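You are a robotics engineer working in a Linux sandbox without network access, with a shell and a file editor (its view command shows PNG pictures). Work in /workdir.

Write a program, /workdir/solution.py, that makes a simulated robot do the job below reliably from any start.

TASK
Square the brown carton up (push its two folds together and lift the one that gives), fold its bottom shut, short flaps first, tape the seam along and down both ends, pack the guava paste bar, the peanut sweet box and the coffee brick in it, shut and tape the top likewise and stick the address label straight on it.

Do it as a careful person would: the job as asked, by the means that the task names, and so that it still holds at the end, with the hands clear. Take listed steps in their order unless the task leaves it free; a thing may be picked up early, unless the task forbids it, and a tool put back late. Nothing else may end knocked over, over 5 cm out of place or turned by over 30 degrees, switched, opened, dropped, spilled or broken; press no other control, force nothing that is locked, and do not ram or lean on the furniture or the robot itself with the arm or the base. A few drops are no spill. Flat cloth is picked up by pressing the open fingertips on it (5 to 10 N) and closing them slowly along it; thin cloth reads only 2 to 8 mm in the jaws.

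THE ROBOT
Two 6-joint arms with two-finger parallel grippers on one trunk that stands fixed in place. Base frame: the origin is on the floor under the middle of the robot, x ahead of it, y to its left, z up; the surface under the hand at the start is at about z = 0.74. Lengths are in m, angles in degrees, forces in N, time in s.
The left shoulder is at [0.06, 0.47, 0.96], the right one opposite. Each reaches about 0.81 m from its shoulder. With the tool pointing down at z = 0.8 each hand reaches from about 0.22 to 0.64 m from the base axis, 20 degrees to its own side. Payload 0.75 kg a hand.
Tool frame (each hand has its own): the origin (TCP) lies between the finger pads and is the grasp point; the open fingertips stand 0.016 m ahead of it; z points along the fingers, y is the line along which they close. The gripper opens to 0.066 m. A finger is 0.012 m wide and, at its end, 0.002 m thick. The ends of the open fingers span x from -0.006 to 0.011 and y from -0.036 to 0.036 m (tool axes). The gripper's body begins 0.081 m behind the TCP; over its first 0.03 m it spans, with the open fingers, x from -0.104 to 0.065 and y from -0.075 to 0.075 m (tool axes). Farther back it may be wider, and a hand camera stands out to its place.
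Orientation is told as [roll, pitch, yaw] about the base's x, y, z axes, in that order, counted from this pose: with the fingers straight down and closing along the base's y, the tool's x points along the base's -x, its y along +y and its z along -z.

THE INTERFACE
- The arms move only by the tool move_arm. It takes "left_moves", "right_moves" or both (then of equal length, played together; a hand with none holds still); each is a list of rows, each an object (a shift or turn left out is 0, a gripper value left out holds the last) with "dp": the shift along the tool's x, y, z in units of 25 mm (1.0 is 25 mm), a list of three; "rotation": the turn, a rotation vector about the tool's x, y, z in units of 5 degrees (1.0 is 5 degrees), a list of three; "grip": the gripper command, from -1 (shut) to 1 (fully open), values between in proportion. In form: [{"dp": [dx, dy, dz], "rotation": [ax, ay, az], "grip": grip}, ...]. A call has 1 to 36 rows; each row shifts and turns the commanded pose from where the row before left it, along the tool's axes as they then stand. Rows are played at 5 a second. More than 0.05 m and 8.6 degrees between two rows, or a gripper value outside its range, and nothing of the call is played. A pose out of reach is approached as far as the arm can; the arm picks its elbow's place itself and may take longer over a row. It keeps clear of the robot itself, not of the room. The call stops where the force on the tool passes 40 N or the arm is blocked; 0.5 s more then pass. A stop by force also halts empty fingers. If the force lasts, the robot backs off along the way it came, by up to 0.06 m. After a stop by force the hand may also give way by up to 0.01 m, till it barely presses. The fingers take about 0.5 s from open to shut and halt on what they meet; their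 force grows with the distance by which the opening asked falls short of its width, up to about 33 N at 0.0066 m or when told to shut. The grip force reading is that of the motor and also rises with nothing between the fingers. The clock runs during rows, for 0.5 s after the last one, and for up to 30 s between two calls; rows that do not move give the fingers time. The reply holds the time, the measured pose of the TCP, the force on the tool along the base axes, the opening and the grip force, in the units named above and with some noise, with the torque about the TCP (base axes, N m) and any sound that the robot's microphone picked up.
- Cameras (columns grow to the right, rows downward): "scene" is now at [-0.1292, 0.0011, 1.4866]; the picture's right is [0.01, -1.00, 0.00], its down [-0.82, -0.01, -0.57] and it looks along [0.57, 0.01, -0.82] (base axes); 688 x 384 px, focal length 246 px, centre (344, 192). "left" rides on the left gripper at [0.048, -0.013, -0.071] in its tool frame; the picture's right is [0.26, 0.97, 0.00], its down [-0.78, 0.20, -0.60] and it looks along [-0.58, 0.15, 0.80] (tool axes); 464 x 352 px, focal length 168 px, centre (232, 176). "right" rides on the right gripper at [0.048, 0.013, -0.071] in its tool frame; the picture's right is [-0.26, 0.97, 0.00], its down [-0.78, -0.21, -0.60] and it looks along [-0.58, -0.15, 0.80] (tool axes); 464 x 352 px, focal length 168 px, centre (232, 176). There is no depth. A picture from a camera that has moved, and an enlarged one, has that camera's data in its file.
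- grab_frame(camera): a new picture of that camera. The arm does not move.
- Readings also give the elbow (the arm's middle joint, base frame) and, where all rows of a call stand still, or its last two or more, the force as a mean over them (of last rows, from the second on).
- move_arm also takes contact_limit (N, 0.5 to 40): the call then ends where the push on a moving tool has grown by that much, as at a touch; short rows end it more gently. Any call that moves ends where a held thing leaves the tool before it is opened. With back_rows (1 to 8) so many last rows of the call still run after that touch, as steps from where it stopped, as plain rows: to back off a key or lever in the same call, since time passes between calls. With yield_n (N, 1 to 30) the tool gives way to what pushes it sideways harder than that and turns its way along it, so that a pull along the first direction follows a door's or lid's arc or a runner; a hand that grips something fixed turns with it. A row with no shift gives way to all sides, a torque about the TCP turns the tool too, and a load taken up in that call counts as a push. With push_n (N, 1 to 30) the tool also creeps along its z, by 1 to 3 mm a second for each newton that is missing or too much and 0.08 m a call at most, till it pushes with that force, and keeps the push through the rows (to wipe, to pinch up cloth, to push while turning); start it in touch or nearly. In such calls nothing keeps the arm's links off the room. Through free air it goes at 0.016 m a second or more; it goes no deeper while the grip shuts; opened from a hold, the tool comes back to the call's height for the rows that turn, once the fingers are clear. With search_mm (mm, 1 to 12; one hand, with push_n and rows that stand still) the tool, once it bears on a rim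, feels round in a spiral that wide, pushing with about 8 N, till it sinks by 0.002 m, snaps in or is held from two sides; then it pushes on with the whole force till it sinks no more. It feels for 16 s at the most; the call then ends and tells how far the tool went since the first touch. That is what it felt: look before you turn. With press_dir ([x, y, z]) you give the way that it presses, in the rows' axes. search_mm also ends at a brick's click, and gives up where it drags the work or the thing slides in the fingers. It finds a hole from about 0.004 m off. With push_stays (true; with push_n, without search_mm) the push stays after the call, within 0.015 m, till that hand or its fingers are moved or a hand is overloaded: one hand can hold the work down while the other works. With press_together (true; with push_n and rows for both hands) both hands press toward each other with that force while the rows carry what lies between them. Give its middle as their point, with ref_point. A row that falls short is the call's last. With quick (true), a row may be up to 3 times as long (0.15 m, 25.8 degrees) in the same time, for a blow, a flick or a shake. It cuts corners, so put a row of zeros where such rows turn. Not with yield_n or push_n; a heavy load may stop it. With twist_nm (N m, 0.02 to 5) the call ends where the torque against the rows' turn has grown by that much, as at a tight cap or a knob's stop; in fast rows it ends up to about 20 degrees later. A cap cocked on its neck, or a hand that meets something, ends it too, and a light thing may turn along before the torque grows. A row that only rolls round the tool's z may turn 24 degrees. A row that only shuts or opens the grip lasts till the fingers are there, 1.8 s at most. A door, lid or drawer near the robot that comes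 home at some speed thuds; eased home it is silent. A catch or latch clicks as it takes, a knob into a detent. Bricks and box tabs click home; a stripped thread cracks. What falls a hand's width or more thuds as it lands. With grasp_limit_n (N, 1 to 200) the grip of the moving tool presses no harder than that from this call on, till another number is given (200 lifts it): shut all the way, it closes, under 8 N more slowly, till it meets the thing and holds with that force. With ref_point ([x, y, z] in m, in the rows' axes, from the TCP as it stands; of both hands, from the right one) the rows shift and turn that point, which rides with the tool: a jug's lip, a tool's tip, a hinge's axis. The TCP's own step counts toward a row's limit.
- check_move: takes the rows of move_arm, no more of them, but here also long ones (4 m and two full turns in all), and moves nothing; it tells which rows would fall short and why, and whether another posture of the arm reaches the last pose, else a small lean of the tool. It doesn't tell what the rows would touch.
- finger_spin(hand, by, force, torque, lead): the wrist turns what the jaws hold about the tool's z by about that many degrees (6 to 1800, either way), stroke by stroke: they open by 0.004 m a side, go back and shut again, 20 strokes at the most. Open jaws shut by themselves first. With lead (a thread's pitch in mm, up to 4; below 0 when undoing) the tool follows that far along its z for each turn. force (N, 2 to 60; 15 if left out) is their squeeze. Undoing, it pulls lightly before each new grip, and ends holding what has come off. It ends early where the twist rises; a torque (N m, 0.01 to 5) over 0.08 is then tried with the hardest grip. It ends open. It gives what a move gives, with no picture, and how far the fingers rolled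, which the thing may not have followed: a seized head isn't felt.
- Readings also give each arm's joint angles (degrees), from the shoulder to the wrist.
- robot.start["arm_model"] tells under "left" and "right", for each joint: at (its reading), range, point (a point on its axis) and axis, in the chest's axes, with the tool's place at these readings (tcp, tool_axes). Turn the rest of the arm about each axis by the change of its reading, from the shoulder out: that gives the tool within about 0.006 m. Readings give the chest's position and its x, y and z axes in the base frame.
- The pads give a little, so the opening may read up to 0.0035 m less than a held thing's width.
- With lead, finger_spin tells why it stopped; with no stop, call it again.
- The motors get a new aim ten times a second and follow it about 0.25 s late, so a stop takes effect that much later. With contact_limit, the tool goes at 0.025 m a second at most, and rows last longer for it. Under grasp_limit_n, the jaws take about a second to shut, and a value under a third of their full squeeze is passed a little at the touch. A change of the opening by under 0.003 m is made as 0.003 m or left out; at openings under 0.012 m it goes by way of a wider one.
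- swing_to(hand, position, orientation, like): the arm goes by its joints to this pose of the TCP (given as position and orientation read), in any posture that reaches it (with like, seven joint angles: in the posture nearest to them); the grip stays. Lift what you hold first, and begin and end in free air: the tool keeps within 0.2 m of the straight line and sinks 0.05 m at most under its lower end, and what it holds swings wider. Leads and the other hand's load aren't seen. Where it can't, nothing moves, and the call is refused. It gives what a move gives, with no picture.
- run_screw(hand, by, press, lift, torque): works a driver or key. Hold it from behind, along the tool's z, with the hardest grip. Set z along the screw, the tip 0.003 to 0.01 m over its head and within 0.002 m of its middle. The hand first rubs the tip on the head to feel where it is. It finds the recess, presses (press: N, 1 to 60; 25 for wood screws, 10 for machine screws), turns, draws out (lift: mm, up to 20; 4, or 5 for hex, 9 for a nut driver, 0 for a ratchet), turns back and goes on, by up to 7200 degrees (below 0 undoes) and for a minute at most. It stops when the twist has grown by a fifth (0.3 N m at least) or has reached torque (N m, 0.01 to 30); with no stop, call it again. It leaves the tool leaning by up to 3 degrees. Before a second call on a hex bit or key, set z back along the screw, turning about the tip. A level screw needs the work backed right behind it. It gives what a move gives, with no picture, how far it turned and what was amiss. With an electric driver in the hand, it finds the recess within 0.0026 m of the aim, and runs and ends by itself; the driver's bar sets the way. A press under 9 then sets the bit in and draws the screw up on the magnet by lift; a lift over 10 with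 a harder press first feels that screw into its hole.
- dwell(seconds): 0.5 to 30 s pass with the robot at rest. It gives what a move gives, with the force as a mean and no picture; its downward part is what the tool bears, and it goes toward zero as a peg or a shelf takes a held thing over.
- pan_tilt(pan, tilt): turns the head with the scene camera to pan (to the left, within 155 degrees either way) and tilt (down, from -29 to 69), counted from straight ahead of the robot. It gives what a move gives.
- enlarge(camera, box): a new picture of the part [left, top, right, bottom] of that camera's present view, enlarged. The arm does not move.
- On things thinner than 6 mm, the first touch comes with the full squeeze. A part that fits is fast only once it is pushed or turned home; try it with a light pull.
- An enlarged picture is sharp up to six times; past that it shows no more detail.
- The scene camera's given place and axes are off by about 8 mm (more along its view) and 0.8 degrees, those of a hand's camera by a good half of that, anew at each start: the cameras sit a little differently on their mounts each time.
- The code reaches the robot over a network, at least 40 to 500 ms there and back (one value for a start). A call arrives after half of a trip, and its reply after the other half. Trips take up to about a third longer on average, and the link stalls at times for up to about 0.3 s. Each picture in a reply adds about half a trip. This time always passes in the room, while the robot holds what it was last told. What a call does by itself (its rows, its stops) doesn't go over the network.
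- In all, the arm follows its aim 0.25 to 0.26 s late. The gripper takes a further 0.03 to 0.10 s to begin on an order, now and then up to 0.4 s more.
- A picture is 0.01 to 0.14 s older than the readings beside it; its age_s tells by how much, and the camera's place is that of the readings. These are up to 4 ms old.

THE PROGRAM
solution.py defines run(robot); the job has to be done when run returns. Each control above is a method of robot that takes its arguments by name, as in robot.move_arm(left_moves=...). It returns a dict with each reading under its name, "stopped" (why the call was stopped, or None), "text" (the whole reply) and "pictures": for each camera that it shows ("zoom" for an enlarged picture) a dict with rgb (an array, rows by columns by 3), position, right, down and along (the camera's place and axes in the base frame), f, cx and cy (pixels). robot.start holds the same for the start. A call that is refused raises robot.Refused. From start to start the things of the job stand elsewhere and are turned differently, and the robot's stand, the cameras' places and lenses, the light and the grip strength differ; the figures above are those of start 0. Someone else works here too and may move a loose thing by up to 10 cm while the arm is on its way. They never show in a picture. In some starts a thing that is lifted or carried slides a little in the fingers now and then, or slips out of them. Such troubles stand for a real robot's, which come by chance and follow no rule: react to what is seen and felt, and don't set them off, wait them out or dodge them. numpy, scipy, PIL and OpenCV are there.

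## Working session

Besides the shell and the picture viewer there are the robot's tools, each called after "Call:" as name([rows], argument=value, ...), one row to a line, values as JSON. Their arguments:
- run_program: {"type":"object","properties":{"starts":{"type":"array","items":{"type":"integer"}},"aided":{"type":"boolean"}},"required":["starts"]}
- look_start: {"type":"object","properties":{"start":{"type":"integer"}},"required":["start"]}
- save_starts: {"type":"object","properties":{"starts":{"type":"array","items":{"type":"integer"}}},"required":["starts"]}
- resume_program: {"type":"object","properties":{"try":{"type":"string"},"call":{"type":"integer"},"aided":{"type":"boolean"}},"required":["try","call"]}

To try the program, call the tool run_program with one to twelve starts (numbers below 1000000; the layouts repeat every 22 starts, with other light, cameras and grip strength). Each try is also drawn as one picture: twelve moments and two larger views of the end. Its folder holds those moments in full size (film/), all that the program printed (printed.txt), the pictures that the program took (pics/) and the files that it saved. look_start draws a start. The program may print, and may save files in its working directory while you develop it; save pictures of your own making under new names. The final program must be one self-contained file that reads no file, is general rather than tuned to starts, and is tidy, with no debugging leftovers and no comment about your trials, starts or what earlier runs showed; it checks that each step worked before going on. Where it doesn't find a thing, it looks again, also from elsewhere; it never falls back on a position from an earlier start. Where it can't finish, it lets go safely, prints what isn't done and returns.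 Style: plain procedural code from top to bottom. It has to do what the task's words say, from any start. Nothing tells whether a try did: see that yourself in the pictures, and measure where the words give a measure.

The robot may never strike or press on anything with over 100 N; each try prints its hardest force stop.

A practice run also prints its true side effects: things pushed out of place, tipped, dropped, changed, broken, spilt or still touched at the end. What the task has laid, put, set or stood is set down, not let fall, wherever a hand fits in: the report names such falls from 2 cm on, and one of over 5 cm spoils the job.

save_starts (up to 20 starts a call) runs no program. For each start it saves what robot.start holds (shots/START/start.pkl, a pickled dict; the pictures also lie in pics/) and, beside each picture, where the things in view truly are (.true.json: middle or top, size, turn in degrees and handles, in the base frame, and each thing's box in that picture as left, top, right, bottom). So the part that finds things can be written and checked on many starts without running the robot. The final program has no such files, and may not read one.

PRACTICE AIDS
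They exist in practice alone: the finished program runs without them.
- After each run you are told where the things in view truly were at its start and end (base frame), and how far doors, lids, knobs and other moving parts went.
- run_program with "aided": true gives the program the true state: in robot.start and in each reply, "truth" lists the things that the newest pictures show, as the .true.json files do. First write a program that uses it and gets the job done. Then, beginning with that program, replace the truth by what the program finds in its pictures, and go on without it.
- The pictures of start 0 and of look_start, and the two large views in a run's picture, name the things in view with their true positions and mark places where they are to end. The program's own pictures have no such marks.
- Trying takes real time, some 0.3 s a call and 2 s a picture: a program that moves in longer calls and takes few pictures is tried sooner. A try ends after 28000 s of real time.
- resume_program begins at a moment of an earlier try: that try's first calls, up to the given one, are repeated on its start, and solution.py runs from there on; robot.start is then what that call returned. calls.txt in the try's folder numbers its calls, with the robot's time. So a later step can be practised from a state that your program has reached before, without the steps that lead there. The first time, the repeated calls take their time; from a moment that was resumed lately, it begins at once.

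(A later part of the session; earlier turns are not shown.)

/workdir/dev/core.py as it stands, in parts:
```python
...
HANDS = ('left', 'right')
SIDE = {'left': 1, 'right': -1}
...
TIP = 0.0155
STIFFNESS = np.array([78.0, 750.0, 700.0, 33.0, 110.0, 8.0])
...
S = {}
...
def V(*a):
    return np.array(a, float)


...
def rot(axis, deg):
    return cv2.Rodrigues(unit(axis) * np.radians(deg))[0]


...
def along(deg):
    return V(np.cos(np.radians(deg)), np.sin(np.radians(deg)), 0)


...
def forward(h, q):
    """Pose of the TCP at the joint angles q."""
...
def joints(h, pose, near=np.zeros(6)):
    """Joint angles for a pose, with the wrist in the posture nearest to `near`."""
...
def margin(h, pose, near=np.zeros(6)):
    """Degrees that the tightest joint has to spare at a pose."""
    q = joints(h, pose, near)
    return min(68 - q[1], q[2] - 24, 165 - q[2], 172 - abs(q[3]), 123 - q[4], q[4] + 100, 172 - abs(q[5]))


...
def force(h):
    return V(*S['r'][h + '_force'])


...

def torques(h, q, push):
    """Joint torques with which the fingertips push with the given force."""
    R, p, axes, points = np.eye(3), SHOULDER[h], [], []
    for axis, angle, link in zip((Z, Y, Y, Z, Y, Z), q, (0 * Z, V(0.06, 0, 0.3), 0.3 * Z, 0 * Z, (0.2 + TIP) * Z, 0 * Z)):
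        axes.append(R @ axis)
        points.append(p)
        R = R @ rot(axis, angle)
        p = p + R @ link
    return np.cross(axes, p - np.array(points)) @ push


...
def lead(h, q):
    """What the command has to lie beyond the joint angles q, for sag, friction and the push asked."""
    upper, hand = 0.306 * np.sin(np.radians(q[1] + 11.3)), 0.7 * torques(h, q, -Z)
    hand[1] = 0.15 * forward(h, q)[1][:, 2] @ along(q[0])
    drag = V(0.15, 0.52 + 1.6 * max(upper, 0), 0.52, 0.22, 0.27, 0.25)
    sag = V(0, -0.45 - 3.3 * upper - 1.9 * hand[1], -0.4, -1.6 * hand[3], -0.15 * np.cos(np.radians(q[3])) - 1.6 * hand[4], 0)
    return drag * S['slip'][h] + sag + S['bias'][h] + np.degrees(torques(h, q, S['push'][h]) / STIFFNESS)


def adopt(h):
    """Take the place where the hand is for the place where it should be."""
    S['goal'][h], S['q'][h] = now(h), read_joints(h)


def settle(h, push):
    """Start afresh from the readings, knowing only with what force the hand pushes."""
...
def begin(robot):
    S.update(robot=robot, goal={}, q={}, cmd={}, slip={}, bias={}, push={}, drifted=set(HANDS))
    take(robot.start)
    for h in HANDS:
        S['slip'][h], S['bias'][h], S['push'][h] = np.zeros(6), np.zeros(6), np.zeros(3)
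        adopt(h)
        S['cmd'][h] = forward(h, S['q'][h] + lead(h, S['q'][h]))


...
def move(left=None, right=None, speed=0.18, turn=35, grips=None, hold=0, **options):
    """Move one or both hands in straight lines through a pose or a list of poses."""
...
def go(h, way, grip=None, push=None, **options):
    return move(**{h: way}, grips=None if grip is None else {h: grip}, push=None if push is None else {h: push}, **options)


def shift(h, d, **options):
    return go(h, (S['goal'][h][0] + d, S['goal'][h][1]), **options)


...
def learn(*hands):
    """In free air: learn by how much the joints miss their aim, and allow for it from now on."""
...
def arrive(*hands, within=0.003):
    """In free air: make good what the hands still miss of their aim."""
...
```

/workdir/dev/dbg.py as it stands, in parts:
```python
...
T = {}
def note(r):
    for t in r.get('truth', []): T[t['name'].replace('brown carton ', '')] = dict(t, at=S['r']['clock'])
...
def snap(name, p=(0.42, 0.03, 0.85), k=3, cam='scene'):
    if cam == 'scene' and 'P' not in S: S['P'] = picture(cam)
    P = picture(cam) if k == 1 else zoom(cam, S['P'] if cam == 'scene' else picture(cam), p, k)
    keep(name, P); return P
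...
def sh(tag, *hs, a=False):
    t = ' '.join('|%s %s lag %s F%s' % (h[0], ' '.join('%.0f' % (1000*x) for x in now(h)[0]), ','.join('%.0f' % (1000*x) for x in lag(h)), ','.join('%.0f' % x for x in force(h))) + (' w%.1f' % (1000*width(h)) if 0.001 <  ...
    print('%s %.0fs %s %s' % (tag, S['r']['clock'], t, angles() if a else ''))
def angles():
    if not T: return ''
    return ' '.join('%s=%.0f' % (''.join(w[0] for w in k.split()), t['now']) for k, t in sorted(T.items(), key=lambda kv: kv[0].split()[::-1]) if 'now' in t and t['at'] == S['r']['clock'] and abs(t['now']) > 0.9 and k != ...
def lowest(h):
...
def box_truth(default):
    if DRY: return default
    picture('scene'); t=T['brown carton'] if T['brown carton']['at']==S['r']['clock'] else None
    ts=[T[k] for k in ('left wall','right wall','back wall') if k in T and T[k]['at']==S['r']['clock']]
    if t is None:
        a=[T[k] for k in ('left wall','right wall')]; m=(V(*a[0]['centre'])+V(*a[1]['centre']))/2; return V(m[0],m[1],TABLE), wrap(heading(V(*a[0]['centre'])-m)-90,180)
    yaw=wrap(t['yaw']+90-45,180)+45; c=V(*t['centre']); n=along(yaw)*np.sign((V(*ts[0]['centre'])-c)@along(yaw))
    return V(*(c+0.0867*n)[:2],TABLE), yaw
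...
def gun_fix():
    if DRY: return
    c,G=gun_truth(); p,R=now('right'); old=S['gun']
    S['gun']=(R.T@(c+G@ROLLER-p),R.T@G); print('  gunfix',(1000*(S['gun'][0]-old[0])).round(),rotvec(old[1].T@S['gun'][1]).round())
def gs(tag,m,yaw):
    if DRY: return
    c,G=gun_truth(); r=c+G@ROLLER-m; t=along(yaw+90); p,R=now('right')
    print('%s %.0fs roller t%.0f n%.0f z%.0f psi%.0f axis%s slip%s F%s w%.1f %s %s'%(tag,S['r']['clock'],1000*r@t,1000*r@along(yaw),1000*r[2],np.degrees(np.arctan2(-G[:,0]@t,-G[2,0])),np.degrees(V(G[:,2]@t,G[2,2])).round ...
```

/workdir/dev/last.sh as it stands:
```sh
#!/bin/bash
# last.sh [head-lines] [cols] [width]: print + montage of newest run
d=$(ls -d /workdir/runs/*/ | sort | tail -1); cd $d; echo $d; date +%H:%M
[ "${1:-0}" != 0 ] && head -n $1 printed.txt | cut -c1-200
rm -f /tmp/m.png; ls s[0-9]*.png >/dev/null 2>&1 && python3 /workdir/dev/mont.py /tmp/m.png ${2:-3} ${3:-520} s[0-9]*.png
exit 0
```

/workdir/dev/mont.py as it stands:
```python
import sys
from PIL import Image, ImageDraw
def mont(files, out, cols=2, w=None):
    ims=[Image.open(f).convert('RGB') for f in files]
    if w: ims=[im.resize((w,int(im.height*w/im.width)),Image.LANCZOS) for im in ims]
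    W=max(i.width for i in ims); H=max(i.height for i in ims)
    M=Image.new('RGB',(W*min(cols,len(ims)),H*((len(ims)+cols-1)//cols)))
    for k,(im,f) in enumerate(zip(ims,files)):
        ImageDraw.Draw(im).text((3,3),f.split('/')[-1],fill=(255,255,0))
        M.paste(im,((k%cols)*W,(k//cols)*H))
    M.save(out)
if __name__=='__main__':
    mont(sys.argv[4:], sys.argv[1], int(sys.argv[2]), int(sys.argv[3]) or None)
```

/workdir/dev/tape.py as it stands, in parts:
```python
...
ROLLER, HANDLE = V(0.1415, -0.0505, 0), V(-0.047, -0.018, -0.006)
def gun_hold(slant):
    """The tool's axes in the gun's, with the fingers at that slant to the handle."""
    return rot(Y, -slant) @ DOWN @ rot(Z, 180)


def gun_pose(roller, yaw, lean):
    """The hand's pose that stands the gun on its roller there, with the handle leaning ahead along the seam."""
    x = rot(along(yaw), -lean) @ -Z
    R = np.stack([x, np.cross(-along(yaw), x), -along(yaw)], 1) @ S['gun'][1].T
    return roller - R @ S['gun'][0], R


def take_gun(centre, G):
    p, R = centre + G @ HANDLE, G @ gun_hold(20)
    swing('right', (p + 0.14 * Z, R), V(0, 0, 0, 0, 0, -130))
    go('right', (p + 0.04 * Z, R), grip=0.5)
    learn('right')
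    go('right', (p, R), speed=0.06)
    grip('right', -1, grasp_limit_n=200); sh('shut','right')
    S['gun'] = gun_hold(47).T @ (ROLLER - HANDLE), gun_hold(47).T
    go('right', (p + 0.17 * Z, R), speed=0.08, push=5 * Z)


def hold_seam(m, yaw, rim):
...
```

View /tmp/m.png

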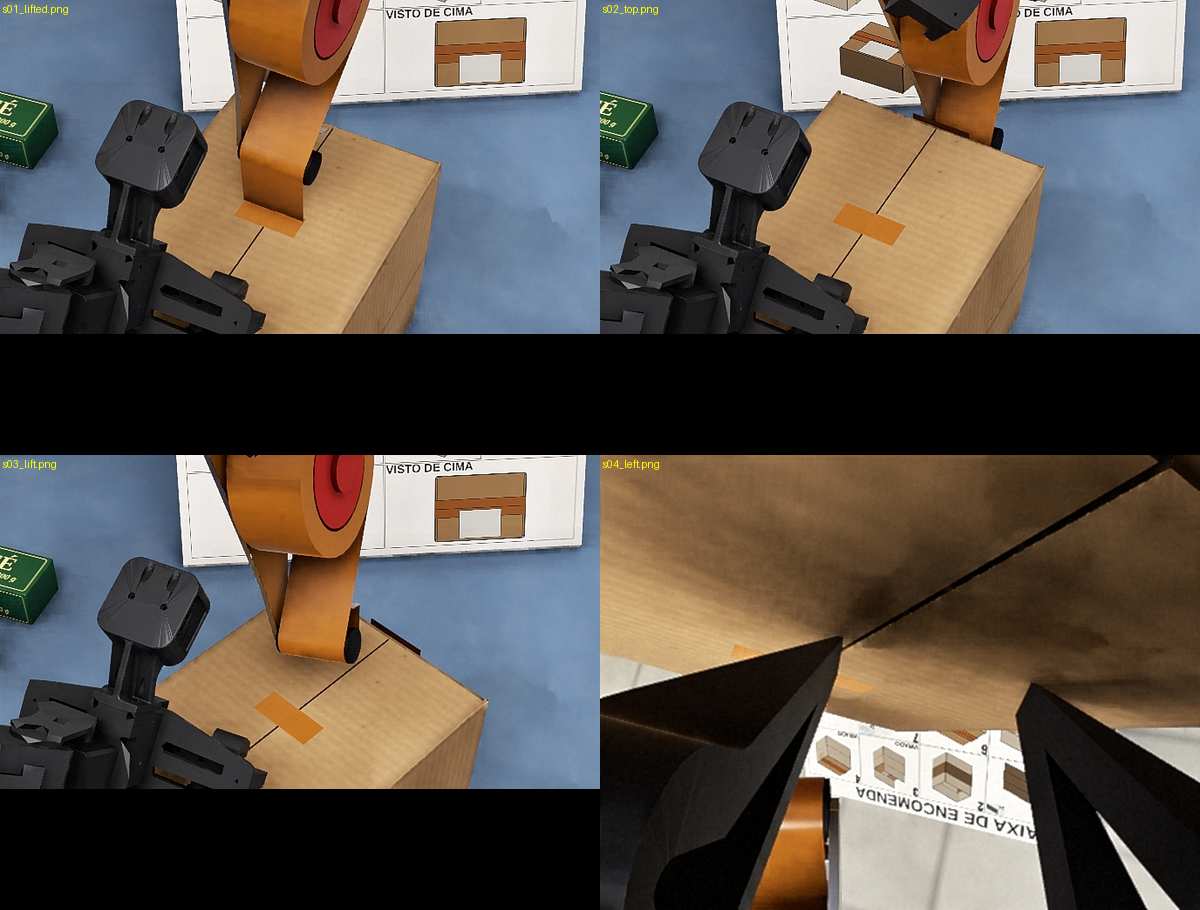

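```bash
cd /workdir; cat > /tmp/bp.py <<'E'
import json,sys,numpy as np,cv2
def bp(f,uv,z):
    j=json.load(open(f)); d=np.array(j['along'])+(uv[0]-j['cx'])/j['f']*np.array(j['right'])+(uv[1]-j['cy'])/j['f']*np.array(j['down']); p=np.array(j['position']); return p+d*(z-p[2])/d[2]
k=688/600; t=np.array([-np.sin(np.radians(63)),np.cos(np.radians(63)),0]); n=np.array([t[1],-t[0],0]); m=np.array([0.388,0.010,0])
for uv in ((246,203),(305,223),(295,245),(234,222),(337,128),(440,166)):
    p=bp('runs/060_start5/s02_top.json',(uv[0]*k,uv[1]*k),0.929)-m; print(uv,round(1000*p@t),round(1000*p@n))
E
python3 /tmp/bp.py; python3 -c "
import cv2
a=cv2.imread('runs/060_start5/s01_lifted.png')[100:300,230:430]; b=cv2.imread('runs/060_start5/s03_lift.png')[130:330,330:530]; c=cv2.imread('runs/059_start5/s03_top.png')[130:330,230:430]
import numpy as np; cv2.imwrite('/tmp/m.png',cv2.resize(np.hstack([c,a,b]),None,fx=2.3,fy=2.3,interpolation=cv2.INTER_CUBIC))"; grep -i -o "sound[^\\n]*" runs/060_start5/printed.txt | head -3
```

```text
(246, 203) -9 18
(305, 223) -11 -28
(295, 245) 10 -31
(234, 222) 11 17
(337, 128) -109 -7
(440, 166) -107 -92
```

View /tmp/m.png

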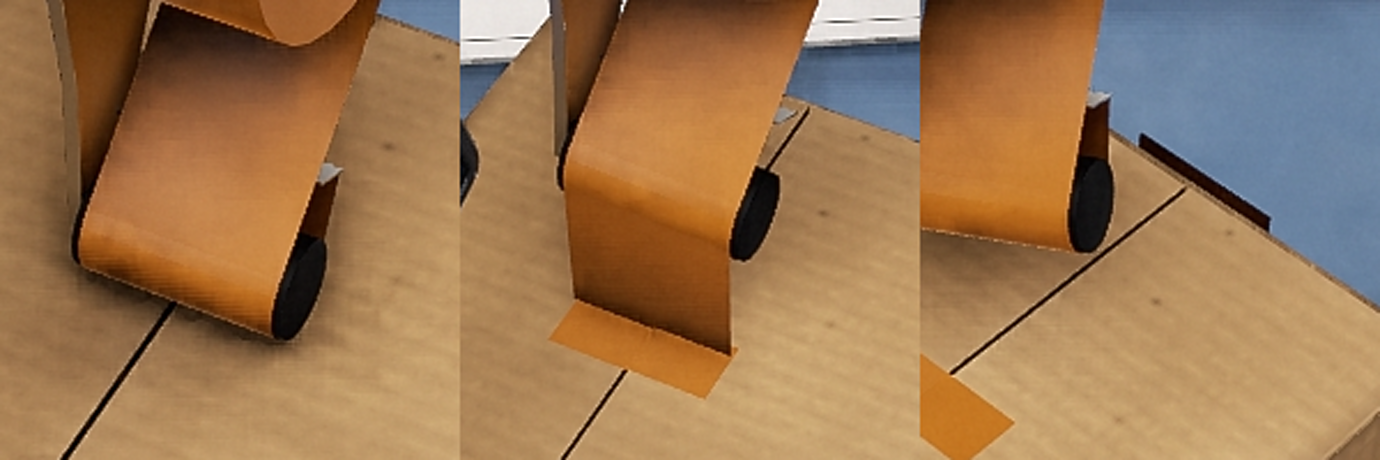

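```bash
cd /workdir/dev; tail -14 ../runs/059_start5/calls.txt | tr '\n' ';'
cat > e21.py <<'E'
def main(robot):
    m,yaw=box_truth((V(0.389,0.011,0.74),63)); rim=0.187; t=along(yaw+90)
    S['gun'] = gun_hold(47).T @ (ROLLER - HANDLE), gun_hold(47).T; gun_fix()
    def at(e,z,lean): return gun_pose(m+e*t+(rim+0.002+z)*Z,yaw,lean)
    def look(tag): gs(tag,m,yaw); snap(tag,m-0.06*t+rim*Z,6); print([ (k,v) for k,v in S['r'].items() if not k.startswith(('left','right','clock','chest','head','text','pictures','truth','stopped'))])
    p,R=S['goal']['right']
    go('right',(p+0.02*t-0.006*Z,R),speed=0.02,push=-6*Z); look('a')
    shift('right',0.05*t,speed=0.02); look('b')
    shift('right',0.02*t+0.03*Z,speed=0.02,push=0*Z); look('c')
    shift('right',0.03*Z,speed=0.02); look('d')
E
cat core.py dbg.py flap.py tape.py e21.py > ../solution.py
```

```text
126 288.9 s grab_frame;127 290.5 s move_arm;128 290.6 s grab_frame;129 290.7 s grab_frame;130 290.8 s enlarge;131 292.4 s move_arm;132 292.5 s grab_frame;133 294.6 s move_arm;134 294.7 s grab_frame;135 294.8 s enlarge;136 297.4 s move_arm;137 297.5 s grab_frame;138 297.6 s enlarge;139 297.7 s grab_frame;
```

Call:
resume_program(try="059_start5", call=132, aided=true)

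```text
start 5: the program ran to its end; ended at 304 s after 15 calls; force stops 0; side effects: yd carton back bottom is still touched; yd gun is still touched; picture: runs/061_start5/film.png
truly, at the start (base frame, m): brown carton middle [0.386, 0.149, 0.742], turned -90.0 degrees; guava paste bar middle [0.328, 0.419, 0.759], turned 126.0 degrees; brown carton inside top [0.342, 0.149, 0.828], turned -90.0 degrees; peanut sweet box middle [0.555, 0.333, 0.759], turned -58.0 degrees; coffee brick middle [0.679, 0.294, 0.761], turned -110.0 degrees; address label middle [0.41, -0.486, 0.815], turned -89.0 degrees; brown carton left wall middle [0.386, 0.184, 0.749], turned to 2.0 degrees (shut 90.0, open 0.0); brown carton left top flap middle [0.476, 0.185, 0.749], turned to 0.0 degrees (shut 90.0, open 0.0); brown carton left bottom flap middle [0.296, 0.184, 0.749], turned to 0.0 degrees (shut 90.0, open 0.0); brown carton back bottom flap middle [0.293, -0.021, 0.752], turned to 0.0 degrees (shut 90.0, open 0.0); brown carton front top flap middle [0.48, 0.149, 0.742], turned to 0.0 degrees (shut 90.0, open 0.0); brown carton back wall middle [0.387, -0.021, 0.752], turned to 178.0 degrees (shut 90.0, open 0.0); brown carton front bottom flap middle [0.293, 0.148, 0.742], turned to 0.0 degrees (shut 90.0, open 0.0); brown carton back top flap middle [0.481, -0.02, 0.752], turned to 0.0 degrees (shut 90.0, open 0.0)
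truly, at the end (base frame, m): brown carton middle [0.349, -0.067, 0.876], turned -27.0 degrees; guava paste bar middle [0.328, 0.419, 0.759], turned 126.0 degrees; brown carton inside top [0.388, 0.01, 0.921], turned -27.0 degrees; peanut sweet box middle [0.555, 0.333, 0.759], turned -58.0 degrees; coffee brick middle [0.679, 0.294, 0.761], turned -110.0 degrees; address label middle [0.41, -0.486, 0.815], turned -89.0 degrees; brown carton left bottom flap middle [0.318, 0.046, 0.923], turned to 90.0 degrees (shut 90.0, open 0.0); brown carton left wall middle [0.28, 0.066, 0.876], turned to 89.8 degrees (shut 90.0, open 0.0); red tape gun middle [0.418, -0.011, 1.145], turned -30.0 degrees; brown carton back bottom flap middle [0.408, 0.049, 0.927], turned to 90.3 degrees (shut 90.0, open 0.0); brown carton front bottom flap middle [0.368, -0.028, 0.927], turned to 90.2 degrees (shut 90.0, open 0.0); brown carton back wall middle [0.428, 0.088, 0.876], turned to 90.2 degrees (shut 90.0, open 0.0); brown carton right bottom flap middle [0.458, -0.025, 0.923], turned to 90.0 degrees (shut 90.0, open 0.0); brown carton left top flap middle [0.28, 0.066, 0.787], turned to -0.0 degrees (shut 90.0, open 0.0); brown carton front top flap middle [0.349, -0.066, 0.783], turned to 1.6 degrees (shut 90.0, open 0.0); brown carton right wall middle [0.497, -0.045, 0.876], turned to 89.8 degrees (shut 90.0, open 0.0)
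truly, parts that move: brown carton left wall turns from 90 (shut) to 0 (open) degrees: 2 at the start, 2 to 89.8 on the way, 89.8 at the end; brown carton left top flap turns from 90 (shut) to 0 (open) degrees: 0 at the start, 0 to 0 on the way, -0 at the end; brown carton left bottom flap turns from 90 (shut) to 0 (open) degrees: 0 at the start, 0 to 90 on the way, 90 at the end; brown carton back bottom flap turns from 90 (shut) to 0 (open) degrees: 0 at the start, 0 to 90.3 on the way, 90.3 at the end; brown carton front top flap turns from 90 (shut) to 0 (open) degrees: 0 at the start, 0 to 1.6 on the way, 1.6 at the end; brown carton back wall turns from 90 (shut) to 0 (open) degrees: 178 at the start, 90.2 to 178 on the way, 90.2 at the end; brown carton front bottom flap turns from 90 (shut) to 0 (open) degrees: 0 at the start, 0 to 90.3 on the way, 90.2 at the end; brown carton back top flap turns from 90 (shut) to 0 (open) degrees: 0 at the start, 0 to 1.1 on the way, 0.4 at the end
  gunfix [2. 6. 2.] [-1.  3. -2.]
a 295s roller t-98 n-7 z200 psi15 axis[-0.  0.] slip[-0. -0. -0.] F[-4. 14.  6.] w21.8 bbf=90 fbf=90 lbf=90 ftf=2 lw=90 in[388, 10, 921] -27.0  
[('heard', 'rip'), ('stops so far', 1)]
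b 298s roller t-47 n-10 z200 psi15 axis[-1.  1.] slip[-1. -1. -0.] F[-2. 13.  6.] w21.8 bbf=90 fbf=90 lbf=90 rbf=90 ftf=2 lw=90 rw=90 in[388, 10, 921] -27.0  
[('heard', 'rip'), ('stops so far', 1)]
c 301s roller t-23 n-9 z223 psi14 axis[-1.  1.] slip[-1. -1.  0.] F[  0. -10. -11.] w21.8 bbf=90 fbf=90 lbf=90 rbf=90 ftf=2 lw=90 rw=90 in[388, 10, 921] -27.0  
[('stops so far', 1)]
d 303s roller t-22 n-8 z255 psi14 axis[-1.  1.] slip[-1. -1.  0.] F[  1. -15. -13.] w21.8 bbf=90 fbf=90 lbf=90 rbf=90 ftf=2 lw=90 rw=90 in[388, 10, 921] -27.0  
[('stops so far', 1)]
```

```bash
cd /workdir/dev; ./last.sh 0 2 560
```

```text
/workdir/runs/061_start5/
04:38
```

View /tmp/m.png

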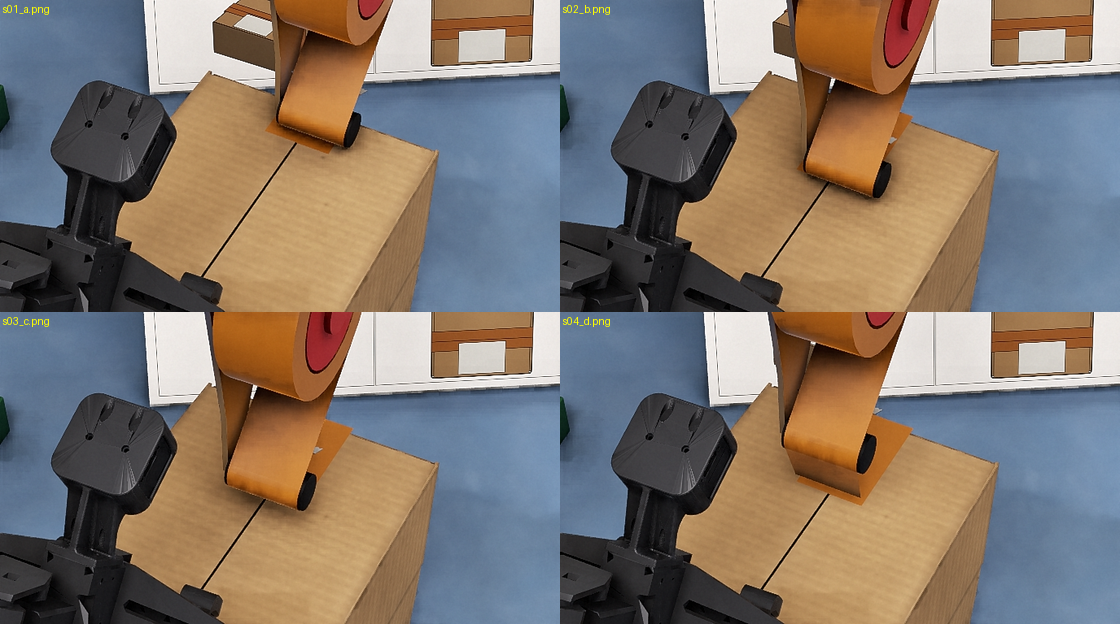

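```bash
cd /workdir/dev
cat > /tmp/r.py <<'E'
exec(open('core.py').read()); exec(open('tape.py').read())
S['gun'] = gun_hold(47).T @ (ROLLER - HANDLE), gun_hold(47).T
for yaw in (55,65,75,90):
  for x in (0.39,0.42):
    for y in (0.0,-0.04):
        m=V(x,y,0.74); t=along(yaw+90); out=[]
        for rim in (0.187,0.108):
            for e,z,ps in ((-0.16,-0.05,3),(-0.14,0.02,8),(0.135,0.02,45),(0.16,-0.06,52)):
                P=gun_pose(m+e*t+(rim+z)*Z,yaw,ps); q=joints('right',P); w=P[0]-0.2*P[1][:,2]
                out.append('%3.0f'%margin('right',P)+('' if e<0 else '(q1 %.0f q5 %.0f wx %.2f)'%(q[0],q[4],w[0])))
        print(yaw,x,y,' '.join(out))
E
python3 /tmp/r.py
```

```text
55 0.39 0.0  41  31  -8(q1 93 q5 89 wx 0.03)  -8(q1 97 q5 88 wx -0.02)  42  47  15(q1 93 q5 79 wx 0.03)  -1(q1 97 q5 83 wx -0.02)
55 0.39 -0.04  48  40  21(q1 93 q5 82 wx 0.03)  21(q1 98 q5 82 wx -0.02)  46  52  32(q1 93 q5 74 wx 0.03)  17(q1 98 q5 77 wx -0.02)
55 0.42 0.0  31  19  -8(q1 90 q5 87 wx 0.06)  -8(q1 94 q5 86 wx 0.01)  37  40  16(q1 90 q5 76 wx 0.06)   3(q1 94 q5 79 wx 0.01)
55 0.42 -0.04  39  30  22(q1 90 q5 79 wx 0.06)  22(q1 95 q5 79 wx 0.01)  41  47  32(q1 90 q5 71 wx 0.06)  18(q1 95 q5 74 wx 0.01)
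65 0.39 0.0  25  16  33(q1 95 q5 72 wx 0.02)  29(q1 100 q5 72 wx -0.03)  34  38  37(q1 95 q5 65 wx 0.02)  24(q1 100 q5 68 wx -0.03)
65 0.39 -0.04  34  28  47(q1 95 q5 69 wx 0.02)  37(q1 101 q5 70 wx -0.03)  38  46  45(q1 95 q5 62 wx 0.02)  31(q1 101 q5 66 wx -0.03)
65 0.42 0.0   7  -8  34(q1 91 q5 69 wx 0.05)  30(q1 97 q5 69 wx -0.00)  27  27  37(q1 91 q5 62 wx 0.05)  25(q1 97 q5 64 wx -0.00)
65 0.42 -0.04  22  15  48(q1 91 q5 66 wx 0.05)  38(q1 97 q5 67 wx -0.00)  33  37  45(q1 91 q5 59 wx 0.05)  32(q1 97 q5 63 wx -0.00)
75 0.39 0.0  -8  -8  53(q1 95 q5 60 wx 0.02)  44(q1 102 q5 61 wx -0.03)  21  24  49(q1 95 q5 53 wx 0.02)  37(q1 102 q5 57 wx -0.03)
75 0.39 -0.04  14  10  60(q1 96 q5 59 wx 0.02)  50(q1 103 q5 60 wx -0.03)  30  35  56(q1 96 q5 52 wx 0.02)  43(q1 103 q5 57 wx -0.03)
75 0.42 0.0  -8  -8  53(q1 91 q5 56 wx 0.05)  44(q1 98 q5 57 wx -0.00)  -3   7  50(q1 91 q5 49 wx 0.05)  37(q1 98 q5 54 wx -0.00)
75 0.42 -0.04  -8  -8  61(q1 92 q5 55 wx 0.05)  51(q1 99 q5 57 wx -0.00)  17  23  57(q1 92 q5 48 wx 0.05)  43(q1 99 q5 54 wx -0.00)
90 0.39 0.0  -8  -8  61(q1 93 q5 42 wx 0.04)  50(q1 102 q5 46 wx -0.01)  -8  -8  51(q1 93 q5 36 wx 0.04)  45(q1 102 q5 -45 wx -0.01)
90 0.39 -0.04  -8  -8  53(q1 94 q5 42 wx 0.04)  42(q1 104 q5 47 wx -0.01)  -8   7  43(q1 94 q5 36 wx 0.04)  36(q1 104 q5 -47 wx -0.01)
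90 0.42 0.0  -8  -8  61(q1 88 q5 38 wx 0.07)  49(q1 97 q5 42 wx 0.02)  -8  -8  51(q1 88 q5 31 wx 0.07)  44(q1 97 q5 -42 wx 0.02)
90 0.42 -0.04  -8  -8  53(q1 88 q5 38 wx 0.07)  40(q1 98 q5 42 wx 0.02)  -8  -8  43(q1 88 q5 31 wx 0.07)  35(q1 98 q5 -43 wx 0.02)
```

```bash
cd /workdir/dev; python3 - <<'E'
s=open('core.py').read()
s=s.replace('''def torques(h, q, push):
    """Joint torques with which the fingertips push with the given force."""''','''def torques(h, q, push, point=TIP * Z):
    """Joint torques with which a point that rides with the tool pushes with the given force."""''')
s=s.replace("0 * Z, (0.2 + TIP) * Z, 0 * Z)):","0 * Z, 0.2 * Z, point)):")
s=s.replace('''    return drag * S['slip'][h] + sag + S['bias'][h] + np.degrees(torques(h, q, S['push'][h]) / STIFFNESS)''','''    effort = torques(h, q, S['push'][h], S['point'][h]) + torques(h, q, *S['load'][h])
    return drag * S['slip'][h] + sag + S['bias'][h] + np.degrees(effort / STIFFNESS)''')
s=s.replace("S.update(robot=robot, goal={}, q={}, cmd={}, slip={}, bias={}, push={}, drifted=set(HANDS))","S.update(robot=robot, goal={}, q={}, cmd={}, slip={}, bias={}, push={}, point={}, load={}, drifted=set(HANDS))")
s=s.replace("""        adopt(h)
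        S['cmd'][h] = forward(h, S['q'][h] + lead(h, S['q'][h]))


def commands""","""        bear(h)
        adopt(h)
        S['cmd'][h] = forward(h, S['q'][h] + lead(h, S['q'][h]))


def commands""")
s=s.replace('''def adopt(h):''','''def bear(h, weight=0.0, middle=0 * Z, point=TIP * Z):
    """Note what the hand carries, and with which point of that it will push; both in the tool's axes."""
    S['load'][h], S['point'][h] = (weight * Z, middle), point


def adopt(h):''')
open('core.py','w').write(s)
s=open('dbg.py').read()
s=s.replace("S['r'].get('sound','')), [k for k in T if 'tape' in k][1:] or '')","heard()))")
s=s.replace("def note(r):","HEARD=[]\ndef heard():\n    h=','.join(HEARD); HEARD.clear(); return h and 'HEARD '+h\ndef note(r):\n    if r.get('heard'): HEARD.append(r['heard'])")
s=s.replace("print('%s %.0fs %s %s' % (tag, S['r']['clock'], t, angles() if a else ''))","print('%s %.0fs %s %s %s' % (tag, S['r']['clock'], t, angles() if a else '', heard()))")
s=s.replace("print('  gunfix'","bear('right',4.5,S['load']['right'][1],S['gun'][0]); print('  gunfix'")
s=s.replace("""    return ' '.join('%s=%.0f' % (''.join(w[0] for w in k.split()), t['now']) for k, t in sorted(T.items(), key=lambda kv: kv[0].split()[::-1]) if 'now' in t and t['at'] == S['r']['clock'] and abs(t['now']) > 0.9 and k != 'back wall')""","""    return ' '.join('%s=%.0f' % (''.join(w[0] for w in k.split()), t['now']) for k, t in sorted(T.items(), key=lambda kv: kv[0].split()[::-1]) if 'now' in t and t['at'] == S['r']['clock'] and abs(t['now']) > 2.5 and abs(t['now']-90) > 1.1 and k not in ('back wall','right wall'))""")
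open('dbg.py','w').write(s)
s=open('tape.py').read()
s=s.replace("    go('right', (p + 0.17 * Z, R), speed=0.08, push=5 * Z)","    bear('right', 4.5, gun_hold(47).T @ (V(0.02, 0, 0) - HANDLE), S['gun'][0])\n    go('right', (p + 0.17 * Z, R), speed=0.08)")
open('tape.py','w').write(s)
E
cat > e20.py <<'E'
def main(robot):
    m,yaw=box_truth((V(0.389,0.011,0.74),63)); rim=0.187; t=along(yaw+90); L=0.1355
    move(**{h:(S['goal'][h][0]+V(0,SIDE[h]*0.12,0.06),S['goal'][h][1]) for h in HANDS})
    take_gun(V(0.495,-0.309,0.769),rot(Z,-5))
    def at(e,z,lean): return gun_pose(m+e*t+(rim+0.002+z)*Z,yaw,lean)
    def do(tag,way,push,speed=0.025,**k): go('right',[at(*w) for w in way],speed=speed,push=push,**k); gs(tag,m,yaw)
    go('right',at(-0.18,0.0,10),speed=0.12,turn=25); learn('right'); gun_fix()
    hold_seam(m,yaw,rim)
    m,yaw=box_truth((m,yaw)); t=along(yaw+90)
    go('right',at(-0.155,-0.055,3),speed=0.05); arrive('right'); gun_fix(); gs('ready',m,yaw)
    do('wall',[(-L+0.006,-0.055,3)],3*t,hold=2)
    do('up3',[(-L+0.006,-0.035,3)],3*t)
    do('up6',[(-L+0.012,-0.035,3),(-L+0.012,-0.008,3)],6*t)
    do('round',[(-L,0.005,5),(-L+0.004,0.014,7),(-0.118,0.012,10)],0*t)
    do('on',[(-0.118,0.008,10)],-9*Z,hold=2)
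    do('top',[(-0.06,0.008,15),(-0.01,0.008,15)],-9*Z,0.04)
    go('left',[(S['goal']['left'][0]+0.05*Z,S['goal']['left'][1]),(S['goal']['left'][0]+V(0,0.16,0.08),S['goal']['left'][1])],push=0*Z); gs('let go',m,yaw); snap('letgo',m+rim*Z,4)
E
cat core.py dbg.py flap.py tape.py e20.py > ../solution.py; python3 dry.py
```

```text
swing right [  26.    8.  114.  -15.   42. -139.] 33
swing left [ -71.    4.   95. -139.  -51.  118.] 33
```

Call:
resume_program(try="056_start5", call=104, aided=true)

```text
start 5: the program ran to its end; ended at 300 s after 33 calls; force stops 0; side effects: yd gun is still touched; picture: runs/062_start5/film.png
truly, at the start (base frame, m): brown carton middle [0.386, 0.149, 0.742], turned -90.0 degrees; guava paste bar middle [0.328, 0.419, 0.759], turned 126.0 degrees; brown carton inside top [0.342, 0.149, 0.828], turned -90.0 degrees; peanut sweet box middle [0.555, 0.333, 0.759], turned -58.0 degrees; coffee brick middle [0.679, 0.294, 0.761], turned -110.0 degrees; address label middle [0.41, -0.486, 0.815], turned -89.0 degrees; brown carton left wall middle [0.386, 0.184, 0.749], turned to 2.0 degrees (shut 90.0, open 0.0); brown carton left top flap middle [0.476, 0.185, 0.749], turned to 0.0 degrees (shut 90.0, open 0.0); brown carton left bottom flap middle [0.296, 0.184, 0.749], turned to 0.0 degrees (shut 90.0, open 0.0); brown carton back bottom flap middle [0.293, -0.021, 0.752], turned to 0.0 degrees (shut 90.0, open 0.0); brown carton front top flap middle [0.48, 0.149, 0.742], turned to 0.0 degrees (shut 90.0, open 0.0); brown carton back wall middle [0.387, -0.021, 0.752], turned to 178.0 degrees (shut 90.0, open 0.0); brown carton front bottom flap middle [0.293, 0.148, 0.742], turned to 0.0 degrees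 (shut 90.0, open 0.0); brown carton back top flap middle [0.481, -0.02, 0.752], turned to 0.0 degrees (shut 90.0, open 0.0)
truly, at the end (base frame, m): brown carton middle [0.347, -0.065, 0.876], turned -27.0 degrees; guava paste bar middle [0.328, 0.419, 0.759], turned 126.0 degrees; brown carton inside top [0.387, 0.012, 0.921], turned -27.0 degrees; peanut sweet box middle [0.555, 0.333, 0.759], turned -58.0 degrees; coffee brick middle [0.679, 0.294, 0.761], turned -110.0 degrees; address label middle [0.41, -0.486, 0.815], turned -89.0 degrees; red tape gun middle [0.414, -0.009, 1.091], turned -30.0 degrees; brown carton left bottom flap middle [0.318, 0.048, 0.923], turned to 90.2 degrees (shut 90.0, open 0.0); brown carton left wall middle [0.28, 0.068, 0.876], turned to 89.1 degrees (shut 90.0, open 0.0); brown carton back bottom flap middle [0.409, 0.05, 0.927], turned to 90.3 degrees (shut 90.0, open 0.0); brown carton back wall middle [0.429, 0.089, 0.876], turned to 90.9 degrees (shut 90.0, open 0.0); brown carton front bottom flap middle [0.367, -0.026, 0.927], turned to 90.3 degrees (shut 90.0, open 0.0); brown carton right bottom flap middle [0.458, -0.023, 0.923], turned to 90.1 degrees (shut 90.0, open 0.0); brown carton left top flap middle [0.28, 0.068, 0.787], turned to -0.0 degrees (shut 90.0, open 0.0); brown carton right wall middle [0.496, -0.044, 0.876], turned to 89.1 degrees (shut 90.0, open 0.0); brown carton front top flap middle [0.347, -0.064, 0.783], turned to 0.7 degrees (shut 90.0, open 0.0)
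truly, parts that move: brown carton left wall turns from 90 (shut) to 0 (open) degrees: 2 at the start, 2 to 89.8 on the way, 89.1 at the end; brown carton left top flap turns from 90 (shut) to 0 (open) degrees: 0 at the start, 0 to 0 on the way, -0 at the end; brown carton left bottom flap turns from 90 (shut) to 0 (open) degrees: 0 at the start, 0 to 90.2 on the way, 90.2 at the end; brown carton back bottom flap turns from 90 (shut) to 0 (open) degrees: 0 at the start, 0 to 90.3 on the way, 90.3 at the end; brown carton front top flap turns from 90 (shut) to 0 (open) degrees: 0 at the start, 0 to 0.9 on the way, 0.7 at the end; brown carton back wall turns from 90 (shut) to 0 (open) degrees: 178 at the start, 90.2 to 178 on the way, 90.9 at the end; brown carton front bottom flap turns from 90 (shut) to 0 (open) degrees: 0 at the start, 0 to 90.3 on the way, 90.3 at the end; brown carton back top flap turns from 90 (shut) to 0 (open) degrees: 0 at the start, 0 to 1.4 on the way, 1.4 at the end
shut 264s |r 445 -322 762 lag 1,-0,1 F-1,-1,2 w22.1  
  gunfix [-1.  3. -1.] [-2.  4. -2.]
seam 279s |l 314 49 950 lag 2,-1,-7 F-0,-1,16 w45.9  br[349, -66, 876] -27.0 
held 282s |l 315 46 950 lag 0,0,0 F-0,-2,23 w45.9  br[349, -66, 876] -27.0 
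  gunfix [-0. -0.  1.] [ 1. -0. -0.]
ready 283s roller t-155 n-0 z133 psi3 axis[ 1. -0.] slip[-0. -0. -0.] F[-0. -0. -0.] w21.8  in[389, 12, 921] -27.0 
wall 286s roller t-135 n-0 z130 psi3 axis[3. 0.] slip[ 3. -0.  0.] F[-11.  15.  -3.] w21.8  in[389, 12, 921] -27.0 
up3 287s roller t-136 n-3 z155 psi4 axis[-1. -0.] slip[-2. -0.  1.] F[  3. -15. -10.] w21.8  in[389, 12, 921] -27.0 
up6 290s roller t-137 n-2 z180 psi7 axis[-2. -0.] slip[-3. -0.  6.] F[  1. -15. -12.] w23.1  in[389, 12, 921] -27.0 HEARD rip, rip
round 292s roller t-127 n-6 z195 psi11 axis[-0.  1.] slip[-0. -1.  1.] F[-7. 20.  4.] w21.8  in[389, 12, 921] -27.0 HEARD rip
on 294s roller t-133 n-10 z192 psi12 axis[2. 1.] slip[ 2. -1.  1.] F[-1. -2. -6.] w21.8  in[389, 12, 921] -27.0 
top 298s roller t-33 n-9 z201 psi20 axis[0. 1.] slip[-0. -2.  4.] F[-2. 10.  6.] w22.8  in[387, 13, 921] -27.0 HEARD rip
let go 300s roller t-33 n-9 z201 psi20 axis[0. 1.] slip[-0. -2.  4.] F[-2.  9.  6.] w22.8  in[387, 12, 921] -27.0
```

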